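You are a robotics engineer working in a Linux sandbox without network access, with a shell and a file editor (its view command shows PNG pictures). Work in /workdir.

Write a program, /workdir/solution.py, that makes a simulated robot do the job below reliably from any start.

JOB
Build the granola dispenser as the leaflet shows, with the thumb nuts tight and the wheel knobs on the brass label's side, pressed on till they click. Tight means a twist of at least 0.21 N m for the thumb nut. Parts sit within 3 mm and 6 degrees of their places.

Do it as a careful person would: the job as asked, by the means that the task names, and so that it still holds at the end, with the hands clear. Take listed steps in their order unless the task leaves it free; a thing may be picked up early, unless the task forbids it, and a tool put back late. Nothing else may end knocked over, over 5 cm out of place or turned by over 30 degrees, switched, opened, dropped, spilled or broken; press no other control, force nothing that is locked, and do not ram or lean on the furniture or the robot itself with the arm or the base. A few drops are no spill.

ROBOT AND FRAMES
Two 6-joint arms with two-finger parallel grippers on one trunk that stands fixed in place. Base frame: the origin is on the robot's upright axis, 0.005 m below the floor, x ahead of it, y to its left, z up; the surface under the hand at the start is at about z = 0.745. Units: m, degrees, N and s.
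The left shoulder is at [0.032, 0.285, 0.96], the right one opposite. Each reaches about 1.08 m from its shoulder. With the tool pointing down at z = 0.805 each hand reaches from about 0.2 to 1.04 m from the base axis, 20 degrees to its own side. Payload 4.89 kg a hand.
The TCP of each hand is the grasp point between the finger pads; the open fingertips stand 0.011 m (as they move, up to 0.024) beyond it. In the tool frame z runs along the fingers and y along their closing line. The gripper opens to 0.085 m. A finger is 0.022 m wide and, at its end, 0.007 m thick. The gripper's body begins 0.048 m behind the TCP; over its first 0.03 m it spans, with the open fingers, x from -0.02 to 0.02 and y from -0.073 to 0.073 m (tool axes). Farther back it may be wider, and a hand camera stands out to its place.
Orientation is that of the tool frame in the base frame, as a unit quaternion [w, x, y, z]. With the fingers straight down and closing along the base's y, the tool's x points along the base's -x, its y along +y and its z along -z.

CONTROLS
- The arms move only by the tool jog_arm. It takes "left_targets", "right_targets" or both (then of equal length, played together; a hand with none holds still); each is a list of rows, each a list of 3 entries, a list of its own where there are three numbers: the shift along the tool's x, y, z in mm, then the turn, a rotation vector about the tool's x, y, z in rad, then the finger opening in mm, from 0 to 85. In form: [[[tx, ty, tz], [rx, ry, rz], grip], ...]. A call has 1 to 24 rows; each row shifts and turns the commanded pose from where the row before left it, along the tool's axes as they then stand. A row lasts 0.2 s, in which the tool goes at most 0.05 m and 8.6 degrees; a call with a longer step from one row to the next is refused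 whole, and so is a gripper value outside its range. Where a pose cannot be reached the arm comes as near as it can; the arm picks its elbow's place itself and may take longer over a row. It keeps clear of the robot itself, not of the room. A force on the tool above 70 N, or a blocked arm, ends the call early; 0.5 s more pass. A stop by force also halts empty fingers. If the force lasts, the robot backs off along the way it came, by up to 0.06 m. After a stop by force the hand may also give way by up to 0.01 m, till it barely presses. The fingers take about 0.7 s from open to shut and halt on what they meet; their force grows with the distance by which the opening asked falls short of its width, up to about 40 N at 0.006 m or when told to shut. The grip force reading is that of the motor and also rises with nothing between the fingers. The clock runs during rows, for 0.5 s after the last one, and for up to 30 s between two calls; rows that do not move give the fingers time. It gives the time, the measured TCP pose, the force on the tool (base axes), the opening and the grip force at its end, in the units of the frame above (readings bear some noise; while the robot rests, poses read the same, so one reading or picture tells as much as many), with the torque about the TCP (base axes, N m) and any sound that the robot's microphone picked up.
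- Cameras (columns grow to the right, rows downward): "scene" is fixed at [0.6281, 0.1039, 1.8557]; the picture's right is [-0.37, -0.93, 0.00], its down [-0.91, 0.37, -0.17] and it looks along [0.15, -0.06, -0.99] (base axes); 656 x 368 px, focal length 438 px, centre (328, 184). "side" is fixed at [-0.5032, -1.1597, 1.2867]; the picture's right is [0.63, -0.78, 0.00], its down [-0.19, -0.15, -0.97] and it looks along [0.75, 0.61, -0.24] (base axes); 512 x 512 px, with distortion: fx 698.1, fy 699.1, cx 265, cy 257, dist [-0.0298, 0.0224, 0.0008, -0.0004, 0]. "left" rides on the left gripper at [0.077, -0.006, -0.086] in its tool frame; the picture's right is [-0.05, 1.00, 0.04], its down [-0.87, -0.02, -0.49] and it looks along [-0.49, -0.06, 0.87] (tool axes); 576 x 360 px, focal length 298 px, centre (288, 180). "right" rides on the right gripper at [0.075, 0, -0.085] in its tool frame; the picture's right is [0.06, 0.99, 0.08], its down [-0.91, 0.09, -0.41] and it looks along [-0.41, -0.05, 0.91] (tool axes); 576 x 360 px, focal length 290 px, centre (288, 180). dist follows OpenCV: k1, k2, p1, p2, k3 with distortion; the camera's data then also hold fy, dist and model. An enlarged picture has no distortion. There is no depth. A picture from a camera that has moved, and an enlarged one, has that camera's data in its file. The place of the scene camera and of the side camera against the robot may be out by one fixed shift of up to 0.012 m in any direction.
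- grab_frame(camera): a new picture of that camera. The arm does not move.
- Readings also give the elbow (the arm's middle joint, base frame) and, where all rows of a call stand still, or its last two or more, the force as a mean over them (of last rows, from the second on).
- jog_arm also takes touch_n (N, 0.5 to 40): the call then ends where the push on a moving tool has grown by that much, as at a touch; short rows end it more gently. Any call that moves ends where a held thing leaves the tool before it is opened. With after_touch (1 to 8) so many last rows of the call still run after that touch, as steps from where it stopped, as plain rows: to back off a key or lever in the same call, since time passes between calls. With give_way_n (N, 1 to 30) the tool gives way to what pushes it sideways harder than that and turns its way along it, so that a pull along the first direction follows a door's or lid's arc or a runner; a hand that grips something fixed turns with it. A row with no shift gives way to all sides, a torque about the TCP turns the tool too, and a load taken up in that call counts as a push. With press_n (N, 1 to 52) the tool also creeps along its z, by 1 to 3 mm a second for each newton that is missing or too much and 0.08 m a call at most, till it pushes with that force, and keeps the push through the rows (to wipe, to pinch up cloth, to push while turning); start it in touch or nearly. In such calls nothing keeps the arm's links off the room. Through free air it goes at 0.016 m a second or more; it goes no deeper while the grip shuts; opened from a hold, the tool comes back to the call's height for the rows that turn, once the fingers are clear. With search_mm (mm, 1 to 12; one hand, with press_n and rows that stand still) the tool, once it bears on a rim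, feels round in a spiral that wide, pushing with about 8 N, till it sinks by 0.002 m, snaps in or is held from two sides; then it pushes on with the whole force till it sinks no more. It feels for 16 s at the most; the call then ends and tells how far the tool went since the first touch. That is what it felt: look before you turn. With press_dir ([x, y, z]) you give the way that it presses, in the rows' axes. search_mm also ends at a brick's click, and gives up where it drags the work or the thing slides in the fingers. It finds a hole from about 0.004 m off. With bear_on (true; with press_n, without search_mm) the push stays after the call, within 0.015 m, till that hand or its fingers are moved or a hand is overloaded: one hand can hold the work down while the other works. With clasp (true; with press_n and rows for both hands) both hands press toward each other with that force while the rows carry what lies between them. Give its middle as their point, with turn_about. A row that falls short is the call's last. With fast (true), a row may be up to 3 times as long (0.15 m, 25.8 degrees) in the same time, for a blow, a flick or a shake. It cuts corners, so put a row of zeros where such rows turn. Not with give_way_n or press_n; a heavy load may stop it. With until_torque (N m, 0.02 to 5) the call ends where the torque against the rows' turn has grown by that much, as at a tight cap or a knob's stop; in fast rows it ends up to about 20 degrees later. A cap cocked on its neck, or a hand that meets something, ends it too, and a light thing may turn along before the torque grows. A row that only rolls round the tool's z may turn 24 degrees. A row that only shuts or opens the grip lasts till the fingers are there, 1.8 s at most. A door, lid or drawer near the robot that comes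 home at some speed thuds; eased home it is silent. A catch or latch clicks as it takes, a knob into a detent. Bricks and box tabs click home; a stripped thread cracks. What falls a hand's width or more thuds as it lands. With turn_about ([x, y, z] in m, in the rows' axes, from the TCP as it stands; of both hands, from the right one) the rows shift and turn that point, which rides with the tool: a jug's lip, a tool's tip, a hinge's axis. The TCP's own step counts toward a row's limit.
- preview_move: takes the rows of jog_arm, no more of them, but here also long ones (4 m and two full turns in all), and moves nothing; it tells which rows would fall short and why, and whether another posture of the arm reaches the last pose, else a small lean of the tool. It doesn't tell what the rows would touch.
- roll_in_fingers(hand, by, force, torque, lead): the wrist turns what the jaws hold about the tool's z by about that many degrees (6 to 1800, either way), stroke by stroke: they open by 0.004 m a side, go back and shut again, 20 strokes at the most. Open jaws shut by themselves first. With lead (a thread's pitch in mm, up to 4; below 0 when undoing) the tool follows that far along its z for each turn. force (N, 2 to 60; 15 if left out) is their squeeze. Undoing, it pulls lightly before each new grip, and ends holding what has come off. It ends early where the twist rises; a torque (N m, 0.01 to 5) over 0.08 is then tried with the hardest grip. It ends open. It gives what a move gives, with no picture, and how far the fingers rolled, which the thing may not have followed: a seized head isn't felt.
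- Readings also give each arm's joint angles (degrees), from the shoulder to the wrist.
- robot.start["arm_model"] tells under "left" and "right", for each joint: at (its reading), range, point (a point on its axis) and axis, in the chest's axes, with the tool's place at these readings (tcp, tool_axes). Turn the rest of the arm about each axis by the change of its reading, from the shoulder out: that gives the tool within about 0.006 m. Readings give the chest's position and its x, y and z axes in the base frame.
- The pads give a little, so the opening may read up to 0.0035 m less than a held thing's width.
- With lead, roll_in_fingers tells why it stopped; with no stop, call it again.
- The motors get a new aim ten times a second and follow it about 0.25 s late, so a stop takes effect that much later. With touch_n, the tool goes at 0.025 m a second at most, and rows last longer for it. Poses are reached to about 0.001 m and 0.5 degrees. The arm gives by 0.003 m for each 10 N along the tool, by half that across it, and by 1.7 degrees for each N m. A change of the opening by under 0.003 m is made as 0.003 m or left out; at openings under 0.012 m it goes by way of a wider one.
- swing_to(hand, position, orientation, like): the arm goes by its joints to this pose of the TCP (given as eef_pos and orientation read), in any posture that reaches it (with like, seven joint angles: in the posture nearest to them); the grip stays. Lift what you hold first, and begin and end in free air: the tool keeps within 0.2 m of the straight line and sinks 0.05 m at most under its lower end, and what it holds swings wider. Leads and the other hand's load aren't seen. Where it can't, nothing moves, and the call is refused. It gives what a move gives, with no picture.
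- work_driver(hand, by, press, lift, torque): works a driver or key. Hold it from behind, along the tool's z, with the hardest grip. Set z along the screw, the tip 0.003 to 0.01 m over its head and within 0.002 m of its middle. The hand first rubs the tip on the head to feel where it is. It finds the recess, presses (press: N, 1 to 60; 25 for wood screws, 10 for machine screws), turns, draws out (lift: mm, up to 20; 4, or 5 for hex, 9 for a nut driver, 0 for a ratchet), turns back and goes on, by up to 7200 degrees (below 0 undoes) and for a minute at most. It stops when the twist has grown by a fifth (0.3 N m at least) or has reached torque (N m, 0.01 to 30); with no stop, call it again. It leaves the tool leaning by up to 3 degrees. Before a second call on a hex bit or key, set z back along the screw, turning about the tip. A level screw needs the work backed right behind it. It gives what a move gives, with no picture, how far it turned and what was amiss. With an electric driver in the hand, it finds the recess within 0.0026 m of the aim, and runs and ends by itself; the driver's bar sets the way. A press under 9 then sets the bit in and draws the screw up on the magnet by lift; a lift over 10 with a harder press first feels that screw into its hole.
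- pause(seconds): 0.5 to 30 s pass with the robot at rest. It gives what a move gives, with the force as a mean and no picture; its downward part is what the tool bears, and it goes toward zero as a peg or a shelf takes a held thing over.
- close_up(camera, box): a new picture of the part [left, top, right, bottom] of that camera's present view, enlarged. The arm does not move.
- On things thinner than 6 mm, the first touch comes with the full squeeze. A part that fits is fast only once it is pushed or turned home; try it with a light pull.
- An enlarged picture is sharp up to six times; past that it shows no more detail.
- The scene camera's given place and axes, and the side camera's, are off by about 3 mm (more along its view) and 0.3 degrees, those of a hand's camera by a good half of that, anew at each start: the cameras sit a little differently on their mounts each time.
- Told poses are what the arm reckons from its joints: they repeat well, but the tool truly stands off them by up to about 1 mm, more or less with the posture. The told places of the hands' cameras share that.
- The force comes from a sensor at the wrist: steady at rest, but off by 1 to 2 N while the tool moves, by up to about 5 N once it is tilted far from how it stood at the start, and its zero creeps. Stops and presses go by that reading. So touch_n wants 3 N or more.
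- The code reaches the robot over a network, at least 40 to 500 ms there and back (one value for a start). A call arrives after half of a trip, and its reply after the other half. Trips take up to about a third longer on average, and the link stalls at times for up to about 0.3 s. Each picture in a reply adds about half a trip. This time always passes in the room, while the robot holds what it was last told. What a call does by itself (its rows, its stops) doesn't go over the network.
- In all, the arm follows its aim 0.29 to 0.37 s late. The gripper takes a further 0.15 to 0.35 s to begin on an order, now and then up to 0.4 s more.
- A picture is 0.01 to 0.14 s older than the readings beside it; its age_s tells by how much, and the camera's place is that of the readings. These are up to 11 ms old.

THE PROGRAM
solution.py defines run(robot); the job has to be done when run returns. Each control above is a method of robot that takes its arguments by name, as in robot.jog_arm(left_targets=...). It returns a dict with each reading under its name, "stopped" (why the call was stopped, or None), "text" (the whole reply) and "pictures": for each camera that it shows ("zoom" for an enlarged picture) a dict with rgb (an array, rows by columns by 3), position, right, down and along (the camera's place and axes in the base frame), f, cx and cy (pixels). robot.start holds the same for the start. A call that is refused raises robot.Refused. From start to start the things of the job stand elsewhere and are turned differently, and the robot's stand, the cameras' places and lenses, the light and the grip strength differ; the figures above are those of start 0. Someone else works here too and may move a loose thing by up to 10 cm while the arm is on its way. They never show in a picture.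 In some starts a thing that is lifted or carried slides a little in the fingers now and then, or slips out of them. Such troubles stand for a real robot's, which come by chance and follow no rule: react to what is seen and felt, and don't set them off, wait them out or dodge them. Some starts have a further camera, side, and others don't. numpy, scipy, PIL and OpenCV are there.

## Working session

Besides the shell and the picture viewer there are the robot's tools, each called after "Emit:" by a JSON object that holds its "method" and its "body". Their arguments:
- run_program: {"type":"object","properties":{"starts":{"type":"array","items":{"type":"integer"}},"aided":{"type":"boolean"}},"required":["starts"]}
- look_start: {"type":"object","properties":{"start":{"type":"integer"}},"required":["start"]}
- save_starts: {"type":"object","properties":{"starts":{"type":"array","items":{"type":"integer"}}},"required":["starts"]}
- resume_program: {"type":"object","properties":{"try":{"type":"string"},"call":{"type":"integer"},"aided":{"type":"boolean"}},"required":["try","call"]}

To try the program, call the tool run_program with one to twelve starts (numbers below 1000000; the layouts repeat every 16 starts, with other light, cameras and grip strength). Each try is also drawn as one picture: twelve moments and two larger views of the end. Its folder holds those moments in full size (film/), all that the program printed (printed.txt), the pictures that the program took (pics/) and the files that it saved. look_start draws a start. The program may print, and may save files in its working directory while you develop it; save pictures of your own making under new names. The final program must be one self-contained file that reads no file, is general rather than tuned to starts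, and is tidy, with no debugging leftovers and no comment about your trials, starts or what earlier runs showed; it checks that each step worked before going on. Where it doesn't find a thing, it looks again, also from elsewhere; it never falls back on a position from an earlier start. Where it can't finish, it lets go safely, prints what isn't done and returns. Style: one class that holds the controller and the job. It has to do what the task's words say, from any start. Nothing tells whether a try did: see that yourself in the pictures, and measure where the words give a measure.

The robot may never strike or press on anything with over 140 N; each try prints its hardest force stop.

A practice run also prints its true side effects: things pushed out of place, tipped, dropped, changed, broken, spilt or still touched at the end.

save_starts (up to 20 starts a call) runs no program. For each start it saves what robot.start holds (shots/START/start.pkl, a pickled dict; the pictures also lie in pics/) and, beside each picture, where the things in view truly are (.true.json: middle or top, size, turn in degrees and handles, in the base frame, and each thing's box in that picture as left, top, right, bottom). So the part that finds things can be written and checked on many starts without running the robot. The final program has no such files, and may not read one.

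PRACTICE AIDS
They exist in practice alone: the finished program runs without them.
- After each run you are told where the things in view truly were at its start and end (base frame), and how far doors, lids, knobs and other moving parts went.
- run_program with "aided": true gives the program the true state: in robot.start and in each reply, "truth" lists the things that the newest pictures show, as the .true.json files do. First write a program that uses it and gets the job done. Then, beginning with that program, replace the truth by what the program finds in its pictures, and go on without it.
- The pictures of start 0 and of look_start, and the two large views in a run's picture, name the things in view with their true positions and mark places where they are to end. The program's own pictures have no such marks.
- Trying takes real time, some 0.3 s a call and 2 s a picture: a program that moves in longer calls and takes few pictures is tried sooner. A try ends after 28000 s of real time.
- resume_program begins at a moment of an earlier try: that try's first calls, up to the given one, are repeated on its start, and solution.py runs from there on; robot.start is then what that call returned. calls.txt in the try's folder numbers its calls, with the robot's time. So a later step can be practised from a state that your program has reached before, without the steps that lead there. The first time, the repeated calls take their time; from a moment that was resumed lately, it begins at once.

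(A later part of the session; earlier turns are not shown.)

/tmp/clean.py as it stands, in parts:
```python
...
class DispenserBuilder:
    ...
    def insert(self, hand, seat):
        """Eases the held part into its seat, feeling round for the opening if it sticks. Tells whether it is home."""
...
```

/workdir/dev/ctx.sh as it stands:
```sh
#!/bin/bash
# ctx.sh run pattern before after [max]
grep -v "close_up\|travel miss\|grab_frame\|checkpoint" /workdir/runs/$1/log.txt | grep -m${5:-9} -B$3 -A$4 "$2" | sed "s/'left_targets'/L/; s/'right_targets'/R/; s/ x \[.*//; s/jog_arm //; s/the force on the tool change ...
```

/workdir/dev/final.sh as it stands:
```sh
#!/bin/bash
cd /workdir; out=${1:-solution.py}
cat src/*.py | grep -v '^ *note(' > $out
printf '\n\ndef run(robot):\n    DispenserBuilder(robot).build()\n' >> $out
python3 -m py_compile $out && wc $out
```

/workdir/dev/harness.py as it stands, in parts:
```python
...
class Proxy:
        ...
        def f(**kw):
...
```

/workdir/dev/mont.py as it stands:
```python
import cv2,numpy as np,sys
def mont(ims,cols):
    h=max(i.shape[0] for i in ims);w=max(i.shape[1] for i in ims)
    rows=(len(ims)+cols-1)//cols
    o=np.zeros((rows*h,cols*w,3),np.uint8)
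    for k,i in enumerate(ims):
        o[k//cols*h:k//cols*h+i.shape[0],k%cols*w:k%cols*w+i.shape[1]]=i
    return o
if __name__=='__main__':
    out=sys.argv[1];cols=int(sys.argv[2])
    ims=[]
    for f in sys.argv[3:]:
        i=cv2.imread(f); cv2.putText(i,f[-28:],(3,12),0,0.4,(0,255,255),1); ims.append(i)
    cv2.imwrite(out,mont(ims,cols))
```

```bash
cd /workdir && grep -c "# overhung" runs/074_*/log.txt | tr '\n' ' ' | sed 's#runs/074_start##g; s#/log.txt##g'; echo; for r in runs/074_*; do echo -n "${r#runs/074_start}: torque $(grep -c 'torque asked' $r/log.txt) "; grep -h "# squeeze" $r/log.txt | awk '{printf "[w %.1f exp %.1f clicks %s] ", $3*1000,$4*1000,$5}'; grep -h "# label" $r/log.txt | awk '{printf "label %.2f %.2f", $3,$4}'; echo -n " touches $(grep -c '# thread' $r/log.txt)"; echo; done; W=170 dev/ctx.sh 074_start193 "isn't where" 5 2; python3 - <<'E'
import cv2,glob,sys
sys.path.insert(0,'dev'); from mont import mont
ims=[]
for r in sorted(glob.glob('runs/074_*')):
    im=cv2.imread(r+'/film.png')[400:600,960:1280]; im=cv2.resize(im,None,fx=1.4,fy=1.4,interpolation=cv2.INTER_CUBIC); cv2.putText(im,r[-3:],(380,20),0,0.6,(0,255,255),1); ims.append(im)
cv2.imwrite('/tmp/end074.png',mont(ims,4))
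E
```

```text
183:0 184:0 185:0 186:0 187:0 188:0 189:0 190:0 191:0 192:0 193:0 196:0 
183: torque 2 [w 77.1 exp 77.7 clicks 1] [w 77.1 exp 77.7 clicks 1] label 2.02 1.00 touches 4
184: torque 2 [w 75.6 exp 75.9 clicks 1] [w 75.6 exp 75.9 clicks 1] label 2.13 1.00 touches 4
185: torque 2 [w 80.1 exp 80.3 clicks 1] [w 80.1 exp 80.3 clicks 1] label 1.86 1.00 touches 4
186: torque 2 [w 76.4 exp 76.5 clicks 1] [w 76.4 exp 76.5 clicks 1] label 2.20 1.00 touches 4
187: torque 2 [w 80.1 exp 80.0 clicks 1] [w 80.1 exp 80.0 clicks 1] label 2.04 1.00 touches 4
188: torque 2 [w 75.6 exp 75.9 clicks 1] [w 75.6 exp 75.9 clicks 1] label 2.13 1.00 touches 4
189: torque 2 [w 77.0 exp 77.4 clicks 1] [w 77.0 exp 77.4 clicks 1] label 1.02 2.20 touches 8
190: torque 2 [w 79.2 exp 79.4 clicks 1] [w 79.2 exp 79.4 clicks 1] label 1.06 1.70 touches 4
191: torque 2 [w 80.8 exp 80.8 clicks 1] [w 80.8 exp 80.8 clicks 1] label 2.13 1.00 touches 4
192: torque 2 [w 75.7 exp 76.2 clicks 1] [w 75.7 exp 76.2 clicks 1] label 1.06 1.95 touches 4
193: torque 2 [w 79.2 exp 79.3 clicks 1] [w 78.8 exp 79.3 clicks 1] label 2.07 1.00 touches 4
196: torque 2 [w 78.0 exp 78.2 clicks 1] [w 78.0 exp 78.2 clicks 1] label 2.27 1.00 touches 6
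321 {L: 24} 1055.4 l [0.8897, 0.5036, 0.9561] F[1.5, 0.0, 0.8] w0.0576 g0.0 
322 {L: 3} 1056.8 l [0.9373, 0.3946, 0.9102] F[1.4, 0.5, 1.2] w0.0576 g0.0 
323 {L: 3, touch_n: 12} 1059.6 l [0.9372, 0.3946, 0.8923] F[1.1, 0.3, 1.2] w0.0576 g0.1 
   # fit chute [324] share 0.15 [959.7 373.7 741.0 | -0.00 0.01 -44.36]
   # look chute moved [-0.2 0.3 -0.0 | -0.00 -0.00 0.91]
   # Trying again: the chute isnt where it was.
325 {L: 24} 1065.9 l [0.3408, 0.7672, 1.088] F[2.4, 1.0, 1.0] w0.0576 g0.1 
326 {L: 3} 1067.3 l [0.2711, 0.7424, 1.0785] F[2.1, 0.6, 1.2] w0.0576 g0.1 
```

View /tmp/end074.png

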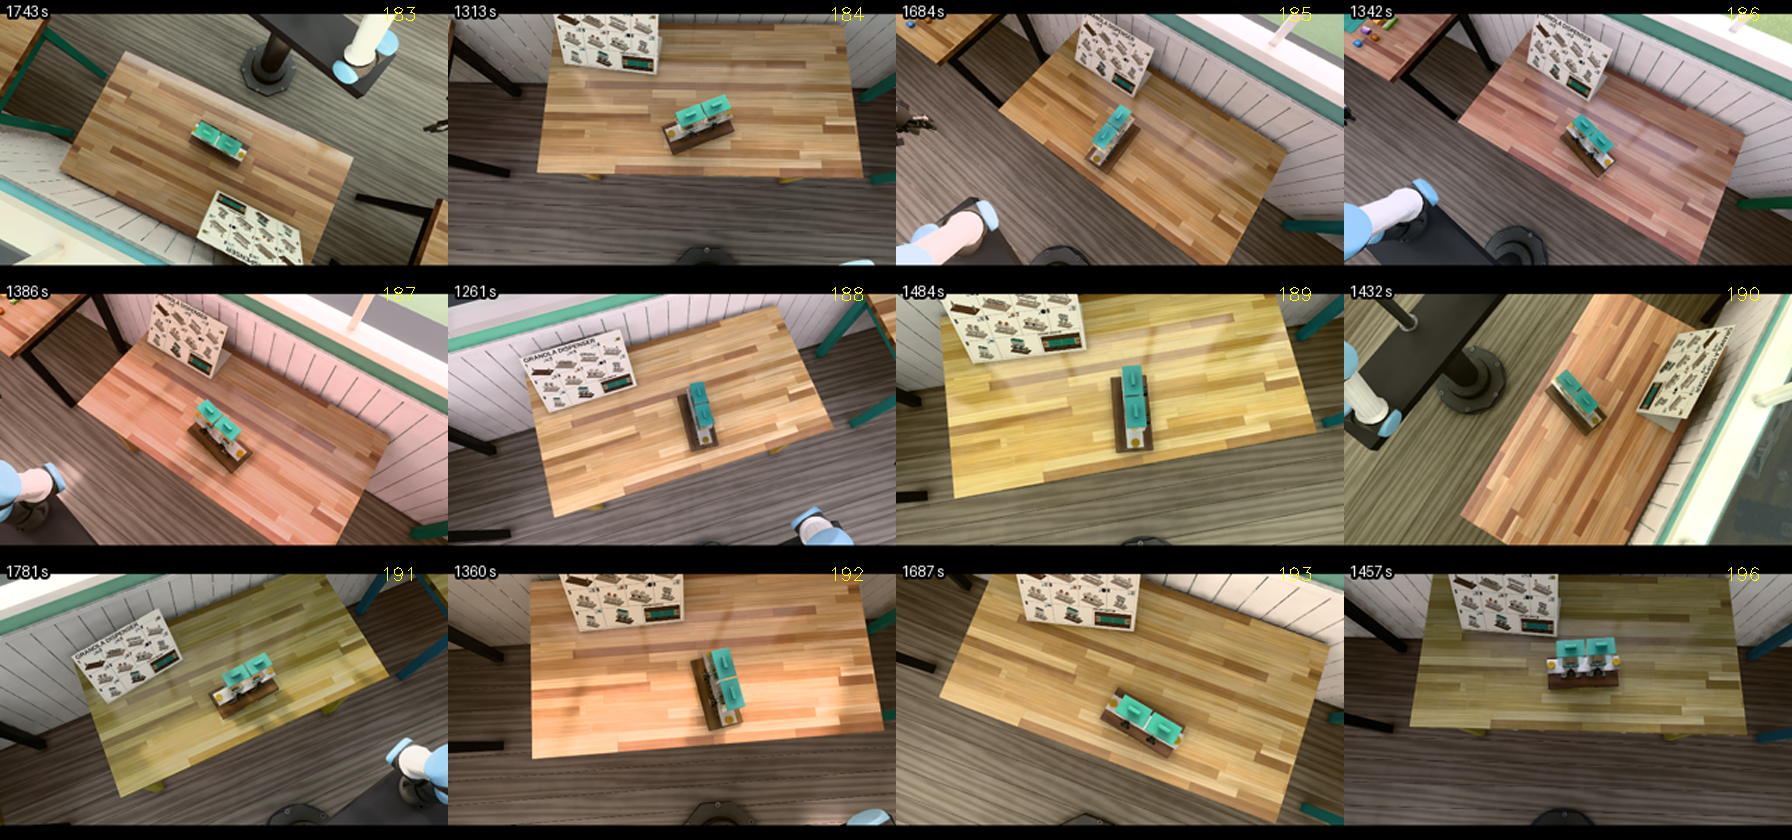

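```bash
cd /workdir && grep -E "fit chute|examined chute" runs/074_start193/log.txt | head -5; python3 dev/mont.py /tmp/c193.png 2 $(ls runs/074_start193/f_*_chute.jpg | head -2); dev/final.sh && cp solution.py dev/final_075.py && rm -rf dev/src_075 && cp -r src dev/src_075 && diff dev/final_068.py solution.py; python3 -m pyflakes solution.py 2>&1 | head
```

```text
   # fit chute [298] share 0.84 [903.5 -310.0 740.6 | 0.00 -0.02 -137.05]
   # fit chute [301] share 0.85 [903.7 -309.9 740.7 | 0.01 -0.02 -137.04]
   # fit chute [306] share 0.89 [845.4 -43.4 857.6 | -0.12 -0.07 -104.96]
   # fit chute [306] share 0.89 [845.4 -43.4 857.6 | -0.12 -0.07 -104.95]
   # fit chute [306] share 0.89 [845.4 -43.4 857.6 | -0.12 -0.07 -104.95]
  1866  12827 105389 solution.py
590a591,600
>     def back_off(self, hand):
>         self.slide(hand, self.aim[hand] @ shift(z=-APPROACH), 0.012, still=1)
> 
>     def catches(self, hand, goal):
>         """Whether the hand or its load would catch on something on the straight way to a pose."""
>         way = (arm_joints(hand, pose) for pose in self.line(self.aim[hand], goal, 0.005))
>         rooms = [self.room(hand, joints, self.span(hand), self.standing(), self.held[hand])
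>                  for joints in way if joints is not None]
>         return any(later < min(earlier - MM, 2 * MM) for earlier, later in zip(rooms, rooms[1:]))
> 
595,596c605,609
<         straight = self.line(self.aim[hand], goal, 0.02)
<         close = gap(self.aim[hand], goal)[0] < 0.15 and all(self.free(hand, pose, 0.008) for pose in straight)
---
>         start = self.aim[hand]
>         close = gap(start, goal)[0] < 0.15 and all(self.free(hand, one, 0.008) for one in self.line(start, goal, 0.02))
>         overhung = not close and self.catches(hand, self.raised(hand, start, 0.14))
>         if overhung and not self.catches(hand, start @ shift(z=-APPROACH)):
>             self.back_off(hand)
670c683
<         return np.concatenate([corners + margin * way for way in np.concatenate([np.eye(3), -np.eye(3)])[[0, 1, 3, 4]]])
---
>         return np.concatenate([corners + margin * way for way in (*np.eye(3), *-np.eye(3))])
1471a1485,1486
>         if thing.kind in ROUND:  # the search may take one of its rims for the other
>             starts += [shift(*-deeper * MM * frame[:3, 2]) @ pose for deeper in (2, 4, 6, 8)]
1480,1482d1494
<     def back_off(self, hand):
<         self.slide(hand, self.aim[hand] @ shift(z=-APPROACH), 0.012, still=1)
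< 
1597c1609
<     def thread(self, hand, seat, entered, push=0):
---
>     def thread(self, hand, seat, end, sink, push=0):
1599a1612
>         It has to sink by so much past the pin's end, both as that is expected (from home) and as it is felt.
1602c1615
<         before = self.aim[hand]
---
>         before, felt = self.aim[hand], []
1608c1621
<             if self.short(hand, seat) < entered:
---
>             if self.short(hand, seat) < min(end, max(felt, default=end)) - sink:
1610a1624
>             felt.append(self.short(hand, seat))
1616c1630
<         return self.thread(hand, seat, 3.5 * MM)
---
>         return self.thread(hand, seat, 9.5 * MM, 6 * MM)
1620c1634
<         if not self.thread(hand, seat, 10.5 * MM, push=5):
---
>         if not self.thread(hand, seat, 12 * MM, 1.5 * MM, push=5):
python3.13: No module named pyflakes
```

View /tmp/c193.png

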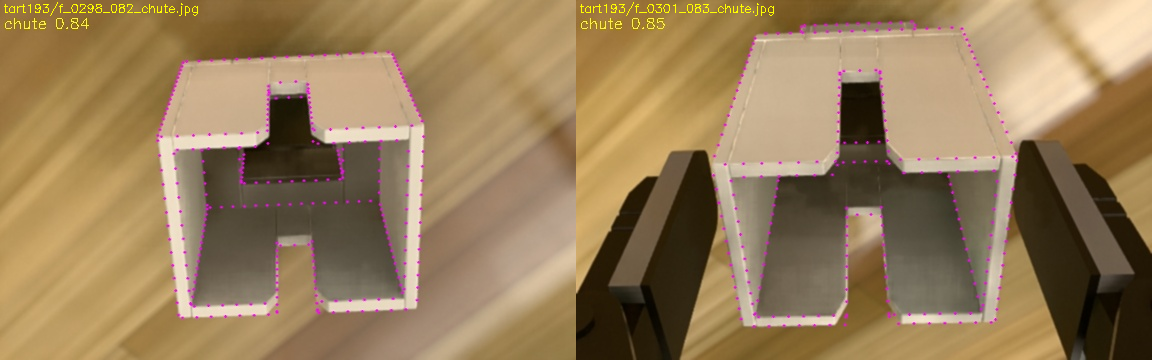

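```bash
cd /workdir && cmp solution.py dev/final_075.py && echo "clean build in place"; grep -E "fit chute \[324|examined chute" runs/074_start193/log.txt
```

```text
clean build in place
   # fit chute [324] share 0.15 [959.7 373.7 741.0 | -0.00 0.01 -44.36]
   # examined chute 0.202 3 [1022.9 424.1 741.0 | 0.00 0.00 135.96]
```

Emit:
{"method": "run_program", "body": {"starts": [194,195,197,198,199,200,201,205,206,208,209,212]}}

```text
start 194: the program ran to its end; ended at 1556 s after 620 calls; force stops 0; side effects: none; picture: runs/075_start194/film.png
truly, at the start (base frame, m): granola dispenser base middle [0.904, 0.167, 0.795], turned 76.0 degrees; bridge plate middle [0.667, 0.039, 0.748], turned -62.0 degrees; crumb dish middle [0.615, 0.279, 0.751], turned 0.0 degrees; granola chute middle [0.849, 0.525, 0.78], turned 74.0 degrees; portion wheel middle [0.725, 0.597, 0.762], turned -152.0 degrees; granola hopper middle [0.586, 0.504, 0.8], turned 112.0 degrees; hopper lid middle [0.993, -0.148, 0.756], turned 4.0 degrees; crumb dish middle [0.807, -0.031, 0.751], turned 106.0 degrees; granola chute middle [0.716, -0.328, 0.78], turned -118.0 degrees; portion wheel middle [0.75, -0.173, 0.762], turned -95.0 degrees; granola hopper middle [0.891, -0.337, 0.8], turned 109.0 degrees; hopper lid middle [0.708, 0.465, 0.756], turned -1.0 degrees; thumb nut middle [0.914, -0.048, 0.751], turned 29.0 degrees; wheel knob middle [0.663, 0.403, 0.755], turned 154.0 degrees; thumb nut middle [0.678, -0.251, 0.751], turned 20.0 degrees; wheel knob middle [0.743, 0.14, 0.755], turned 38.0 degrees
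truly, at the end (base frame, m): granola dispenser base middle [0.786, 0.225, 0.795], turned 143.0 degrees; bridge plate middle [0.786, 0.224, 0.829], turned 143.0 degrees; crumb dish middle [0.747, 0.254, 0.767], turned 143.0 degrees; granola chute middle [0.747, 0.254, 0.85], turned 143.0 degrees; portion wheel middle [0.751, 0.26, 0.859], turned 143.0 degrees; granola hopper middle [0.746, 0.254, 0.932], turned -37.0 degrees; hopper lid middle [0.825, 0.193, 0.995], turned 143.0 degrees; crumb dish middle [0.825, 0.194, 0.767], turned 143.0 degrees; granola chute middle [0.825, 0.195, 0.85], turned -37.0 degrees; portion wheel middle [0.829, 0.2, 0.859], turned 143.0 degrees; granola hopper middle [0.825, 0.194, 0.932], turned 143.0 degrees; hopper lid middle [0.746, 0.254, 0.995], turned -37.0 degrees; thumb nut middle [0.883, 0.15, 0.841], turned -124.0 degrees; wheel knob middle [0.771, 0.287, 0.859], turned 143.0 degrees; thumb nut middle [0.689, 0.298, 0.841], turned -28.0 degrees; wheel knob middle [0.849, 0.227, 0.859], turned -37.0 degrees
Trying again: the nut slipped out of the fingers.
Trying again: the nut slipped out of the fingers.
The dispenser is built.

start 195: the program ran to its end; ended at 1512 s after 533 calls; force stops 0; side effects: none; picture: runs/075_start195/film.png
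truly, at the start (base frame, m): granola dispenser base middle [0.941, -0.336, 0.786], turned 0.0 degrees; bridge plate middle [0.721, -0.189, 0.738], turned -100.0 degrees; crumb dish middle [0.742, 0.03, 0.741], turned -24.0 degrees; granola chute middle [0.964, -0.19, 0.771], turned -5.0 degrees; portion wheel middle [0.917, 0.089, 0.752], turned -128.0 degrees; granola hopper middle [0.919, -0.087, 0.792], turned -159.0 degrees; hopper lid middle [0.907, 0.225, 0.747], turned -25.0 degrees; crumb dish middle [0.635, -0.518, 0.741], turned -147.0 degrees; granola chute middle [0.586, -0.637, 0.771], turned 87.0 degrees; portion wheel middle [0.72, -0.617, 0.752], turned -72.0 degrees; granola hopper middle [0.935, -0.629, 0.792], turned -68.0 degrees; hopper lid middle [0.785, -0.508, 0.747], turned 18.0 degrees; thumb nut middle [0.818, 0.024, 0.741], turned -55.0 degrees; wheel knob middle [0.727, -0.675, 0.745], turned -124.0 degrees; thumb nut middle [0.934, -0.762, 0.741], turned 49.0 degrees; wheel knob middle [0.825, -0.058, 0.745], turned -71.0 degrees
truly, at the end (base frame, m): granola dispenser base middle [0.794, -0.337, 0.786], turned -1.0 degrees; bridge plate middle [0.794, -0.336, 0.822], turned 179.0 degrees; crumb dish middle [0.845, -0.337, 0.757], turned -1.0 degrees; granola chute middle [0.845, -0.337, 0.842], turned -1.0 degrees; portion wheel middle [0.745, -0.343, 0.852], turned -1.0 degrees; granola hopper middle [0.845, -0.337, 0.927], turned 180.0 degrees; hopper lid middle [0.745, -0.334, 0.992], turned 179.0 degrees; crumb dish middle [0.743, -0.335, 0.757], turned 179.0 degrees; granola chute middle [0.744, -0.336, 0.842], turned 179.0 degrees; portion wheel middle [0.844, -0.345, 0.852], turned -1.0 degrees; granola hopper middle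 [0.745, -0.335, 0.927], turned -1.0 degrees; hopper lid middle [0.845, -0.337, 0.992], turned 0.0 degrees; thumb nut middle [0.919, -0.337, 0.834], turned 109.0 degrees; wheel knob middle [0.744, -0.378, 0.852], turned 179.0 degrees; thumb nut middle [0.669, -0.335, 0.834], turned -101.0 degrees; wheel knob middle [0.844, -0.379, 0.852], turned 179.0 degrees
Trying again: the fingers missed the lid.
The dispenser is built.

start 197: the program ran to its end; ended at 1483 s after 519 calls; force stops 0; side effects: none; picture: runs/075_start197/film.png
truly, at the start (base frame, m): granola dispenser base middle [0.84, 0.025, 0.786], turned -64.0 degrees; bridge plate middle [0.667, 0.006, 0.738], turned -84.0 degrees; crumb dish middle [0.776, 0.292, 0.741], turned -3.0 degrees; granola chute middle [0.684, 0.207, 0.77], turned 75.0 degrees; portion wheel middle [0.7, 0.529, 0.752], turned 131.0 degrees; granola hopper middle [0.909, 0.28, 0.791], turned 122.0 degrees; hopper lid middle [0.652, 0.372, 0.746], turned 131.0 degrees; crumb dish middle [0.98, -0.229, 0.741], turned 97.0 degrees; granola chute middle [1.036, -0.351, 0.77], turned 160.0 degrees; portion wheel middle [0.813, -0.305, 0.752], turned -85.0 degrees; granola hopper middle [0.982, 0.064, 0.791], turned 49.0 degrees; hopper lid middle [0.802, -0.22, 0.746], turned -75.0 degrees; thumb nut middle [0.586, 0.292, 0.74], turned 110.0 degrees; wheel knob middle [0.659, -0.298, 0.745], turned -88.0 degrees; thumb nut middle [0.583, 0.226, 0.74], turned -51.0 degrees; wheel knob middle [0.739, -0.424, 0.745], turned 169.0 degrees
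truly, at the end (base frame, m): granola dispenser base middle [0.786, 0.011, 0.786], turned -64.0 degrees; bridge plate middle [0.787, 0.011, 0.821], turned -64.0 degrees; crumb dish middle [0.81, -0.034, 0.757], turned -63.0 degrees; granola chute middle [0.809, -0.034, 0.841], turned 116.0 degrees; portion wheel middle [0.758, 0.053, 0.851], turned -65.0 degrees; granola hopper middle [0.809, -0.035, 0.925], turned 116.0 degrees; hopper lid middle [0.809, -0.034, 0.989], turned 116.0 degrees; crumb dish middle [0.765, 0.056, 0.757], turned -64.0 degrees; granola chute middle [0.765, 0.056, 0.841], turned -65.0 degrees; portion wheel middle [0.803, -0.037, 0.851], turned -64.0 degrees; granola hopper middle [0.765, 0.056, 0.925], turned -65.0 degrees; hopper lid middle [0.765, 0.056, 0.989], turned -65.0 degrees; thumb nut middle [0.842, -0.1, 0.833], turned 65.0 degrees; wheel knob middle [0.772, -0.052, 0.851], turned 116.0 degrees; thumb nut middle [0.732, 0.122, 0.833], turned -84.0 degrees; wheel knob middle [0.727, 0.039, 0.851], turned -65.0 degrees
The dispenser is built.

start 198: the program ran to its end; ended at 12226 s after 2543 calls; force stops 0; side effects: gd hopper1 on the floor; picture: runs/075_start198/film.png
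truly, at the start (base frame, m): granola dispenser base middle [0.924, 0.031, 0.801], turned 176.0 degrees; bridge plate middle [0.68, 0.022, 0.755], turned -103.0 degrees; crumb dish middle [0.767, 0.47, 0.758], turned 63.0 degrees; granola chute middle [0.634, 0.418, 0.786], turned -124.0 degrees; portion wheel middle [0.74, 0.339, 0.768], turned -109.0 degrees; granola hopper middle [0.892, 0.251, 0.807], turned 10.0 degrees; hopper lid middle [0.757, 0.245, 0.763], turned -150.0 degrees; crumb dish middle [0.695, -0.312, 0.758], turned 31.0 degrees; granola chute middle [0.844, -0.438, 0.786], turned 81.0 degrees; portion wheel middle [0.787, -0.266, 0.768], turned -93.0 degrees; granola hopper middle [1.055, -0.187, 0.807], turned -64.0 degrees; hopper lid middle [0.914, -0.184, 0.763], turned -165.0 degrees; thumb nut middle [0.675, 0.505, 0.757], turned -177.0 degrees; wheel knob middle [0.66, -0.207, 0.761], turned 106.0 degrees; thumb nut middle [0.923, 0.408, 0.757], turned -61.0 degrees; wheel knob middle [0.642, -0.524, 0.761], turned 46.0 degrees
truly, at the end (base frame, m): granola dispenser base middle [0.749, 0.103, 0.801], turned 175.0 degrees; bridge plate middle [0.75, 0.103, 0.835], turned 175.0 degrees; crumb dish middle [0.798, 0.098, 0.773], turned -5.0 degrees; granola chute middle [0.799, 0.098, 0.855], turned 175.0 degrees; portion wheel middle [0.702, 0.114, 0.865], turned 175.0 degrees; granola hopper middle [0.798, 0.098, 0.937], turned -5.0 degrees; hopper lid middle [0.757, 0.245, 0.763], turned -150.0 degrees; crumb dish middle [0.7, 0.106, 0.773], turned -5.0 degrees; granola chute middle [0.701, 0.106, 0.855], turned 175.0 degrees; portion wheel middle [0.799, 0.105, 0.865], turned 175.0 degrees; granola hopper middle [0.052, -0.549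, 0.038], turned -71.0 degrees; hopper lid middle [0.914, -0.184, 0.763], turned -165.0 degrees; thumb nut middle [0.87, 0.092, 0.847], turned 5.0 degrees; wheel knob middle [0.802, 0.139, 0.865], turned 175.0 degrees; thumb nut middle [0.628, 0.112, 0.847], turned 117.0 degrees; wheel knob middle [0.705, 0.147, 0.865], turned 175.0 degrees
Trying again: the hopper slipped out of the fingers.
Trying again: a hopper is nowhere to be seen.
Trying again: a hopper is nowhere to be seen.
Trying again: a hopper is nowhere to be seen.
Not done: second hopper, first lid, second lid.

start 199: the program ran to its end; ended at 11876 s after 2683 calls; force stops 0; side effects: gd hopper1 on the floor; picture: runs/075_start199/film.png
truly, at the start (base frame, m): granola dispenser base middle [0.817, 0.15, 0.799], turned -79.0 degrees; bridge plate middle [0.654, 0.105, 0.752], turned -69.0 degrees; crumb dish middle [0.616, 0.385, 0.755], turned -31.0 degrees; granola chute middle [0.782, 0.493, 0.784], turned -138.0 degrees; portion wheel middle [0.722, 0.386, 0.766], turned -79.0 degrees; granola hopper middle [0.905, 0.315, 0.804], turned -46.0 degrees; hopper lid middle [0.733, 0.611, 0.76], turned -89.0 degrees; crumb dish middle [0.915, -0.096, 0.755], turned 155.0 degrees; granola chute middle [0.998, -0.163, 0.784], turned 51.0 degrees; portion wheel middle [0.88, -0.242, 0.766], turned -110.0 degrees; granola hopper middle [1.055, 0.011, 0.804], turned -159.0 degrees; hopper lid middle [1.013, 0.197, 0.76], turned -24.0 degrees; thumb nut middle [0.803, 0.383, 0.755], turned 105.0 degrees; wheel knob middle [0.817, -0.26, 0.759], turned 179.0 degrees; thumb nut middle [0.587, 0.46, 0.755], turned -120.0 degrees; wheel knob middle [0.797, -0.084, 0.759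], turned 73.0 degrees
truly, at the end (base frame, m): granola dispenser base middle [0.818, 0.15, 0.799], turned -79.0 degrees; bridge plate middle [0.819, 0.151, 0.833], turned -79.0 degrees; crumb dish middle [0.827, 0.102, 0.77], turned -79.0 degrees; granola chute middle [0.828, 0.104, 0.853], turned -79.0 degrees; portion wheel middle [0.821, 0.103, 0.862], turned -79.0 degrees; granola hopper middle [0.829, 0.104, 0.934], turned -79.0 degrees; hopper lid middle [0.733, 0.611, 0.76], turned -89.0 degrees; crumb dish middle [0.809, 0.199, 0.77], turned 101.0 degrees; granola chute middle [0.81, 0.2, 0.853], turned 101.0 degrees; portion wheel middle [0.803, 0.199, 0.862], turned -79.0 degrees; granola hopper middle [0.484, -0.26, 0.035], turned -8.0 degrees; hopper lid middle [0.619, 0.32, 0.76], turned 0.0 degrees; thumb nut middle [0.795, 0.269, 0.845], turned 87.0 degrees; wheel knob middle [0.77, 0.192, 0.862], turned 101.0 degrees; thumb nut middle [0.841, 0.032, 0.845], turned -168.0 degrees; wheel knob middle [0.788, 0.096, 0.862], turned -79.0 degrees
Trying again: the fingers missed the dish.
Trying again: the hopper slipped out of the fingers.
Trying again: the hopper isn't where it was.
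Trying again: a hopper is nowhere to be seen.
Trying again: a hopper is nowhere to be seen.
Trying again: a hopper is nowhere to be seen.
Trying again: the hopper isn't where it was.
Trying again: the hopper isn't where it was.
Not done: second hopper, first lid, second lid.

start 200: the program ran to its end; ended at 1417 s after 558 calls; force stops 0; side effects: none; picture: runs/075_start200/film.png
truly, at the start (base frame, m): granola dispenser base middle [0.834, 0.053, 0.796], turned -72.0 degrees; bridge plate middle [0.651, -0.156, 0.75], turned 71.0 degrees; crumb dish middle [0.69, 0.339, 0.753], turned 80.0 degrees; granola chute middle [0.955, 0.206, 0.781], turned -135.0 degrees; portion wheel middle [0.825, 0.339, 0.763], turned -106.0 degrees; granola hopper middle [0.786, 0.23, 0.801], turned -159.0 degrees; hopper lid middle [0.772, -0.3, 0.758], turned 4.0 degrees; crumb dish middle [0.634, -0.379, 0.753], turned 48.0 degrees; granola chute middle [0.865, -0.278, 0.781], turned -83.0 degrees; portion wheel middle [0.639, 0.097, 0.763], turned -77.0 degrees; granola hopper middle [0.967, -0.109, 0.801], turned 1.0 degrees; hopper lid middle [0.771, -0.175, 0.758], turned -118.0 degrees; thumb nut middle [0.914, 0.343, 0.752], turned -37.0 degrees; wheel knob middle [0.924, -0.42, 0.757], turned -121.0 degrees; thumb nut middle [0.679, 0.255, 0.752], turned 18.0 degrees; wheel knob middle [0.975, -0.29, 0.757], turned -143.0 degrees
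truly, at the end (base frame, m): granola dispenser base middle [0.777, 0.038, 0.796], turned -72.0 degrees; bridge plate middle [0.777, 0.039, 0.829], turned 108.0 degrees; crumb dish middle [0.792, -0.007, 0.768], turned -71.0 degrees; granola chute middle [0.792, -0.006, 0.848], turned -72.0 degrees; portion wheel middle [0.756, 0.082, 0.857], turned -71.0 degrees; granola hopper middle [0.792, -0.007, 0.928], turned 108.0 degrees; hopper lid middle [0.762, 0.085, 0.989], turned 108.0 degrees; crumb dish middle [0.761, 0.084, 0.768], turned -72.0 degrees; granola chute middle [0.763, 0.084, 0.848], turned -72.0 degrees; portion wheel middle [0.786, -0.008, 0.857], turned -71.0 degrees; granola hopper middle [0.763, 0.085, 0.928], turned 108.0 degrees; hopper lid middle [0.791, -0.006, 0.989], turned -72.0 degrees; thumb nut middle [0.814, -0.074, 0.84], turned -64.0 degrees; wheel knob middle [0.755, -0.019, 0.857], turned -72.0 degrees; thumb nut middle [0.74, 0.15, 0.84], turned -28.0 degrees; wheel knob middle [0.725, 0.072, 0.857], turned -71.0 degrees
Trying again: the wheel isn't where it was.
Trying again: the fingers missed the knob.
The dispenser is built.

start 201: the program ran to its end; ended at 1664 s after 626 calls; force stops 0; side effects: none; picture: runs/075_start201/film.png
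truly, at the start (base frame, m): granola dispenser base middle [0.956, 0.328, 0.783], turned -168.0 degrees; bridge plate middle [0.68, 0.185, 0.735], turned -78.0 degrees; crumb dish middle [0.827, 0.765, 0.738], turned -143.0 degrees; granola chute middle [0.923, 0.641, 0.768], turned -57.0 degrees; portion wheel middle [1.007, 0.074, 0.749], turned -83.0 degrees; granola hopper middle [0.939, 0.531, 0.788], turned -57.0 degrees; hopper lid middle [0.881, 0.01, 0.743], turned -135.0 degrees; crumb dish middle [0.964, -0.183, 0.738], turned -174.0 degrees; granola chute middle [0.75, -0.165, 0.768], turned 64.0 degrees; portion wheel middle [0.662, 0.51, 0.749], turned 107.0 degrees; granola hopper middle [0.838, 0.137, 0.788], turned 89.0 degrees; hopper lid middle [0.813, 0.584, 0.743], turned 154.0 degrees; thumb nut middle [0.775, 0.435, 0.738], turned 6.0 degrees; wheel knob middle [0.84, 0.462, 0.742], turned -28.0 degrees; thumb nut middle [0.83, -0.232, 0.738], turned 145.0 degrees; wheel knob middle [0.794, -0.064, 0.742], turned -147.0 degrees
truly, at the end (base frame, m): granola dispenser base middle [0.809, 0.343, 0.783], turned -167.0 degrees; bridge plate middle [0.81, 0.343, 0.818], turned 13.0 degrees; crumb dish middle [0.858, 0.353, 0.754], turned -168.0 degrees; granola chute middle [0.761, 0.333, 0.839], turned 12.0 degrees; portion wheel middle [0.76, 0.34, 0.848], turned -168.0 degrees; granola hopper middle [0.761, 0.332, 0.923], turned 12.0 degrees; hopper lid middle [0.859, 0.354, 0.987], turned -167.0 degrees; crumb dish middle [0.76, 0.331, 0.754], turned -167.0 degrees; granola chute middle [0.859, 0.354, 0.839], turned 13.0 degrees; portion wheel middle [0.857, 0.361, 0.848], turned -167.0 degrees; granola hopper middle [0.86, 0.354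, 0.923], turned -167.0 degrees; hopper lid middle [0.761, 0.332, 0.987], turned 12.0 degrees; thumb nut middle [0.931, 0.369, 0.83], turned 114.0 degrees; wheel knob middle [0.752, 0.373, 0.848], turned 12.0 degrees; thumb nut middle [0.688, 0.315, 0.83], turned -135.0 degrees; wheel knob middle [0.849, 0.395, 0.848], turned 13.0 degrees
Trying again: a wheel is nowhere to be seen.
The dispenser is built.

start 205: the program ran to its end; ended at 1503 s after 521 calls; force stops 0; side effects: none; picture: runs/075_start205/film.png
truly, at the start (base frame, m): granola dispenser base middle [0.907, 0.144, 0.79], turned 17.0 degrees; bridge plate middle [0.665, 0.142, 0.744], turned -73.0 degrees; crumb dish middle [0.596, 0.449, 0.747], turned -73.0 degrees; granola chute middle [0.874, 0.616, 0.776], turned 160.0 degrees; portion wheel middle [0.786, 0.531, 0.757], turned -109.0 degrees; granola hopper middle [0.861, 0.428, 0.796], turned -85.0 degrees; hopper lid middle [0.768, 0.273, 0.752], turned -162.0 degrees; crumb dish middle [0.736, -0.053, 0.747], turned 161.0 degrees; granola chute middle [1.072, -0.11, 0.776], turned 37.0 degrees; portion wheel middle [1.001, -0.101, 0.757], turned -32.0 degrees; granola hopper middle [0.934, -0.033, 0.796], turned 17.0 degrees; hopper lid middle [0.956, -0.264, 0.752], turned -15.0 degrees; thumb nut middle [0.658, 0.572, 0.746], turned -15.0 degrees; wheel knob middle [0.748, 0.431, 0.751], turned -106.0 degrees; thumb nut middle [0.772, -0.242, 0.746], turned -116.0 degrees; wheel knob middle [0.785, -0.355, 0.751], turned -72.0 degrees
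truly, at the end (base frame, m): granola dispenser base middle [0.776, 0.142, 0.79], turned 7.0 degrees; bridge plate middle [0.776, 0.143, 0.824], turned 7.0 degrees; crumb dish middle [0.727, 0.136, 0.762], turned -172.0 degrees; granola chute middle [0.825, 0.149, 0.844], turned 8.0 degrees; portion wheel middle [0.826, 0.142, 0.854], turned 8.0 degrees; granola hopper middle [0.824, 0.149, 0.925], turned -172.0 degrees; hopper lid middle [0.728, 0.136, 0.988], turned 7.0 degrees; crumb dish middle [0.824, 0.148, 0.762], turned -172.0 degrees; granola chute middle [0.729, 0.136, 0.844], turned 7.0 degrees; portion wheel middle [0.73, 0.129, 0.854], turned 8.0 degrees; granola hopper middle [0.728, 0.136, 0.925], turned 7.0 degrees; hopper lid middle [0.824, 0.148, 0.988], turned 8.0 degrees; thumb nut middle [0.895, 0.158, 0.836], turned 36.0 degrees; wheel knob middle [0.734, 0.096, 0.854], turned -172.0 degrees; thumb nut middle [0.656, 0.127, 0.836], turned 10.0 degrees; wheel knob middle [0.83, 0.109, 0.854], turned -171.0 degrees
The dispenser is built.

start 206: the program ran to its end; ended at 1695 s after 598 calls; force stops 0; side effects: none; picture: runs/075_start206/film.png
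truly, at the start (base frame, m): granola dispenser base middle [0.908, 0.149, 0.785], turned 168.0 degrees; bridge plate middle [0.662, 0.09, 0.738], turned -85.0 degrees; crumb dish middle [0.806, 0.306, 0.741], turned -81.0 degrees; granola chute middle [0.901, 0.339, 0.77], turned 55.0 degrees; portion wheel middle [0.614, 0.419, 0.751], turned -87.0 degrees; granola hopper middle [0.857, 0.465, 0.791], turned -117.0 degrees; hopper lid middle [0.595, 0.525, 0.746], turned 45.0 degrees; crumb dish middle [0.758, -0.319, 0.741], turned 152.0 degrees; granola chute middle [0.891, -0.336, 0.77], turned 176.0 degrees; portion wheel middle [0.812, -0.145, 0.751], turned -33.0 degrees; granola hopper middle [1.058, -0.172, 0.791], turned 77.0 degrees; hopper lid middle [0.696, -0.139, 0.746], turned 174.0 degrees; thumb nut middle [0.723, -0.238, 0.74], turned -122.0 degrees; wheel knob middle [0.66, 0.287, 0.745], turned -14.0 degrees; thumb nut middle [0.806, 0.573, 0.74], turned -173.0 degrees; wheel knob middle [0.771, -0.061, 0.745], turned -179.0 degrees
truly, at the end (base frame, m): granola dispenser base middle [0.761, 0.163, 0.785], turned 168.0 degrees; bridge plate middle [0.761, 0.162, 0.82], turned -12.0 degrees; crumb dish middle [0.81, 0.152, 0.756], turned 167.0 degrees; granola chute middle [0.713, 0.173, 0.841], turned -13.0 degrees; portion wheel middle [0.811, 0.159, 0.85], turned 169.0 degrees; granola hopper middle [0.81, 0.15, 0.924], turned 167.0 degrees; hopper lid middle [0.81, 0.151, 0.989], turned 167.0 degrees; crumb dish middle [0.711, 0.174, 0.756], turned 168.0 degrees; granola chute middle [0.809, 0.151, 0.841], turned 167.0 degrees; portion wheel middle [0.714, 0.18, 0.85], turned 167.0 degrees; granola hopper middle [0.712, 0.172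, 0.924], turned 167.0 degrees; hopper lid middle [0.712, 0.173, 0.989], turned -13.0 degrees; thumb nut middle [0.64, 0.189, 0.832], turned -136.0 degrees; wheel knob middle [0.721, 0.213, 0.85], turned 167.0 degrees; thumb nut middle [0.882, 0.136, 0.832], turned 118.0 degrees; wheel knob middle [0.818, 0.192, 0.85], turned 166.0 degrees
Trying again: the fingers missed the nut.
Trying again: the hopper doesn't go in.
The dispenser is built.

start 208: the program ran to its end; ended at 1467 s after 533 calls; force stops 0; side effects: none; picture: runs/075_start208/film.png
truly, at the start (base frame, m): granola dispenser base middle [0.87, -0.111, 0.795], turned 166.0 degrees; bridge plate middle [0.654, -0.132, 0.75], turned -108.0 degrees; crumb dish middle [0.775, 0.147, 0.753], turned -113.0 degrees; granola chute middle [1.089, 0.275, 0.781], turned 21.0 degrees; portion wheel middle [0.838, 0.241, 0.763], turned -118.0 degrees; granola hopper middle [1.011, 0.121, 0.8], turned 37.0 degrees; hopper lid middle [0.801, -0.488, 0.758], turned -43.0 degrees; crumb dish middle [0.753, -0.276, 0.753], turned -79.0 degrees; granola chute middle [0.573, -0.447, 0.781], turned -141.0 degrees; portion wheel middle [0.871, 0.126, 0.763], turned 168.0 degrees; granola hopper middle [0.671, -0.525, 0.8], turned 70.0 degrees; hopper lid middle [1.001, -0.276, 0.758], turned 178.0 degrees; thumb nut middle [0.912, 0.335, 0.752], turned -67.0 degrees; wheel knob middle [0.775, 0.23, 0.756], turned 77.0 degrees; thumb nut middle [0.571, -0.356, 0.752], turned -83.0 degrees; wheel knob middle [0.9, -0.498, 0.756], turned 172.0 degrees
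truly, at the end (base frame, m): granola dispenser base middle [0.768, -0.14, 0.795], turned 175.0 degrees; bridge plate middle [0.769, -0.141, 0.829], turned 175.0 degrees; crumb dish middle [0.816, -0.145, 0.768], turned 175.0 degrees; granola chute middle [0.721, -0.137, 0.848], turned -5.0 degrees; portion wheel middle [0.721, -0.13, 0.857], turned 175.0 degrees; granola hopper middle [0.72, -0.137, 0.928], turned -5.0 degrees; hopper lid middle [0.818, -0.146, 0.99], turned -6.0 degrees; crumb dish middle [0.72, -0.136, 0.768], turned -5.0 degrees; granola chute middle [0.817, -0.145, 0.848], turned -6.0 degrees; portion wheel middle [0.818, -0.138, 0.857], turned 174.0 degrees; granola hopper middle [0.817, -0.146, 0.928], turned 174.0 degrees; hopper lid middle [0.72, -0.137, 0.99], turned 175.0 degrees; thumb nut middle [0.65, -0.13, 0.84], turned 14.0 degrees; wheel knob middle [0.821, -0.105, 0.857], turned -5.0 degrees; thumb nut middle [0.886, -0.151, 0.84], turned 58.0 degrees; wheel knob middle [0.724, -0.097, 0.857], turned -5.0 degrees
Trying again: the wheel slipped out of the fingers.
The dispenser is built.

start 209: the program ran to its end; ended at 1450 s after 482 calls; force stops 0; side effects: none; picture: runs/075_start209/film.png
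truly, at the start (base frame, m): granola dispenser base middle [0.883, -0.054, 0.793], turned -105.0 degrees; bridge plate middle [0.74, -0.011, 0.746], turned 73.0 degrees; crumb dish middle [0.903, 0.182, 0.749], turned 18.0 degrees; granola chute middle [0.961, 0.373, 0.778], turned 135.0 degrees; portion wheel middle [0.775, 0.384, 0.76], turned -125.0 degrees; granola hopper middle [0.97, 0.277, 0.799], turned 101.0 degrees; hopper lid middle [0.747, 0.476, 0.754], turned -83.0 degrees; crumb dish middle [0.651, -0.442, 0.749], turned -64.0 degrees; granola chute middle [0.904, -0.311, 0.778], turned 43.0 degrees; portion wheel middle [0.741, -0.352, 0.76], turned -100.0 degrees; granola hopper middle [1.063, -0.117, 0.799], turned 60.0 degrees; hopper lid middle [0.797, -0.458, 0.754], turned 103.0 degrees; thumb nut middle [0.935, 0.444, 0.748], turned -5.0 degrees; wheel knob middle [0.743, 0.166, 0.753], turned -108.0 degrees; thumb nut middle [0.801, -0.289, 0.748], turned 1.0 degrees; wheel knob middle [0.698, -0.301, 0.753], turned -33.0 degrees
truly, at the end (base frame, m): granola dispenser base middle [0.797, -0.082, 0.793], turned -105.0 degrees; bridge plate middle [0.797, -0.082, 0.828], turned 75.0 degrees; crumb dish middle [0.784, -0.13, 0.765], turned -105.0 degrees; granola chute middle [0.785, -0.13, 0.849], turned 75.0 degrees; portion wheel middle [0.803, -0.033, 0.858], turned -105.0 degrees; granola hopper middle [0.81, -0.035, 0.932], turned 75.0 degrees; hopper lid middle [0.784, -0.131, 0.996], turned -104.0 degrees; crumb dish middle [0.811, -0.034, 0.765], turned 75.0 degrees; granola chute middle [0.811, -0.035, 0.849], turned 75.0 degrees; portion wheel middle [0.778, -0.128, 0.858], turned -105.0 degrees; granola hopper middle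 [0.784, -0.131, 0.932], turned 76.0 degrees; hopper lid middle [0.809, -0.036, 0.996], turned 75.0 degrees; thumb nut middle [0.829, 0.037, 0.84], turned -67.0 degrees; wheel knob middle [0.745, -0.119, 0.858], turned 75.0 degrees; thumb nut middle [0.765, -0.201, 0.84], turned -59.0 degrees; wheel knob middle [0.771, -0.025, 0.858], turned 75.0 degrees
The dispenser is built.

start 212: the program ran to its end; ended at 1309 s after 463 calls; force stops 0; side effects: none; picture: runs/075_start212/film.png
truly, at the start (base frame, m): granola dispenser base middle [0.849, -0.152, 0.787], turned -91.0 degrees; bridge plate middle [0.701, -0.1, 0.741], turned -98.0 degrees; crumb dish middle [0.75, 0.097, 0.744], turned -6.0 degrees; granola chute middle [0.999, 0.194, 0.773], turned -7.0 degrees; portion wheel middle [0.77, 0.21, 0.754], turned -98.0 degrees; granola hopper middle [1.033, -0.188, 0.793], turned -5.0 degrees; hopper lid middle [0.868, 0.098, 0.749], turned -29.0 degrees; crumb dish middle [0.689, -0.353, 0.744], turned -54.0 degrees; granola chute middle [0.926, -0.536, 0.773], turned -177.0 degrees; portion wheel middle [0.803, -0.468, 0.754], turned -73.0 degrees; granola hopper middle [0.945, -0.36, 0.793], turned 145.0 degrees; hopper lid middle [0.785, -0.369, 0.749], turned -105.0 degrees; thumb nut middle [0.686, 0.168, 0.743], turned -135.0 degrees; wheel knob middle [0.616, -0.395, 0.747], turned -108.0 degrees; thumb nut middle [0.89, 0.265, 0.743], turned 155.0 degrees; wheel knob middle [0.754, -0.521, 0.747], turned -159.0 degrees
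truly, at the end (base frame, m): granola dispenser base middle [0.849, -0.152, 0.787], turned -91.0 degrees; bridge plate middle [0.849, -0.152, 0.822], turned -91.0 degrees; crumb dish middle [0.85, -0.103, 0.759], turned 89.0 degrees; granola chute middle [0.848, -0.201, 0.842], turned -91.0 degrees; portion wheel middle [0.843, -0.103, 0.851], turned -91.0 degrees; granola hopper middle [0.851, -0.103, 0.924], turned 89.0 degrees; hopper lid middle [0.848, -0.202, 0.987], turned 89.0 degrees; crumb dish middle [0.849, -0.201, 0.759], turned 89.0 degrees; granola chute middle [0.851, -0.103, 0.842], turned -91.0 degrees; portion wheel middle [0.841, -0.2, 0.851], turned -92.0 degrees; granola hopper middle [0.848, -0.201, 0.924], turned -91.0 degrees; hopper lid middle [0.85, -0.103, 0.987], turned -91.0 degrees; thumb nut middle [0.852, -0.03, 0.834], turned 42.0 degrees; wheel knob middle [0.81, -0.103, 0.851], turned -91.0 degrees; thumb nut middle [0.847, -0.273, 0.834], turned -59.0 degrees; wheel knob middle [0.807, -0.2, 0.851], turned -92.0 degrees
The dispenser is built.
```

```bash
cd /workdir && for s in 198 199; do echo == $s; grep -n "grab_frame" runs/075_start$s/calls.txt | awk '{printf "%s@%d ", $1,$2}' | sed 's/[0-9]*://g' | cut -c1-500; echo; done; sed -n '/def inland/,/^$/p;/def spots/,/^$/p' src/30_plan.py; grep -n "^OVERVIEWS" -A2 src/0*.py; python3 - <<'E'
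import cv2,sys
sys.path.insert(0,'dev'); from mont import mont
cv2.imwrite('/tmp/f.png',mont([cv2.imread(f'runs/075_start{s}/film.png')[:600] for s in (198,199)],1))
E
```

```text
== 198
7@13 36@73 75@151 99@203 117@236 122@248 124@254 138@279 200@529 445@1223 483@1389 525@1626 568@1856 623@2165 658@2346 701@2579 745@2808 809@3109 850@3333 918@3723 945@3854 995@4068 1044@4341 1088@4570 1148@4900 1183@5078 1239@5397 1289@5666 1332@5861 1374@6082 1442@6459 1475@6625 1513@6786 1556@7015 1605@7284 1664@7621 1699@7798 1749@8073 1790@8299 1853@8598 1894@8820 1963@9212 1990@9347 2050@9662 2102@9930 2152@10198 2213@10524 2241@10660 2290@10932 2339@11198 2403@11493 2444@11705 2511@12067 

== 199
8@15 36@76 67@129 89@176 127@262 143@294 148@305 150@311 488@1467 531@1627 564@1795 606@2011 636@2154 652@2216 704@2428 732@2552 775@2777 804@2917 845@3135 876@3294 919@3515 950@3651 987@3833 1031@4055 1066@4228 1118@4436 1147@4562 1189@4773 1218@4912 1253@5084 1284@5238 1333@5486 1364@5620 1396@5758 1440@5979 1479@6186 1531@6394 1561@6523 1591@6663 1620@6798 1655@6972 1692@7168 1735@7382 1766@7514 1811@7729 1854@7938 1893@8142 1945@8349 1975@8481 2004@8620 2033@8753 2073@8969 2125@9176 2154@930

    def inland(self, points):
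        """How far points lie inside the stretch of the table that the parts were laid out on."""
        return -(points[..., :2] @ self.bounds[:, :2].T + self.bounds[:, 2]).max(-1)

    def spots(self, thing, rest, period, reserved=()):
        """Free poses to set a thing down at, turned within a period, at the roomiest and nearest places."""
        others = self.standing(thing) + list(reserved)
        points = np.mgrid[0.5:1:0.02, -0.7:0.7:0.02, self.table:self.table:1j].reshape(3, -1).T
        points = points[self.inland(points) > 0.035]
        room = np.min([distance_to(BODIES[one.kind], carry(inv(self.sized(one.pose)), points + height * UP))
                       for one in others for height in (0.005, 0.07)], axis=0)
        merit = np.minimum(room, 0.11) - 0.1 * np.linalg.norm(points[:, :2] - [0.62, 0], axis=1)
        chosen = []
        for point in points[np.argsort(-merit)]:
            if len(chosen) < 8 and all(np.linalg.norm(point - other) > 0.08 for other in chosen):
                chosen.append(point)
        poses = [shift(*point) @ turn("z", angle) @ rest for point in chosen for angle in range(0, period, 20)]
        return [pose for pose in poses if self.leeway(thing, pose, others) > 0.012]

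src/05_shapes.py:98:OVERVIEWS = ((0.78, 0.25, 15), (0.75, 0.55, 15), (0.62, 0.2, 0), (0.95, 0.15, 25), (0.95, 0.5, 25))  # x, y and lean
src/05_shapes.py-99-SPOTTED = 0.25  # the least merit of a part that is found anew
src/05_shapes.py-100-PROVEN = 0.1  # the least evidence, as a share of all its edges, for a part that is looked at from several sides
```

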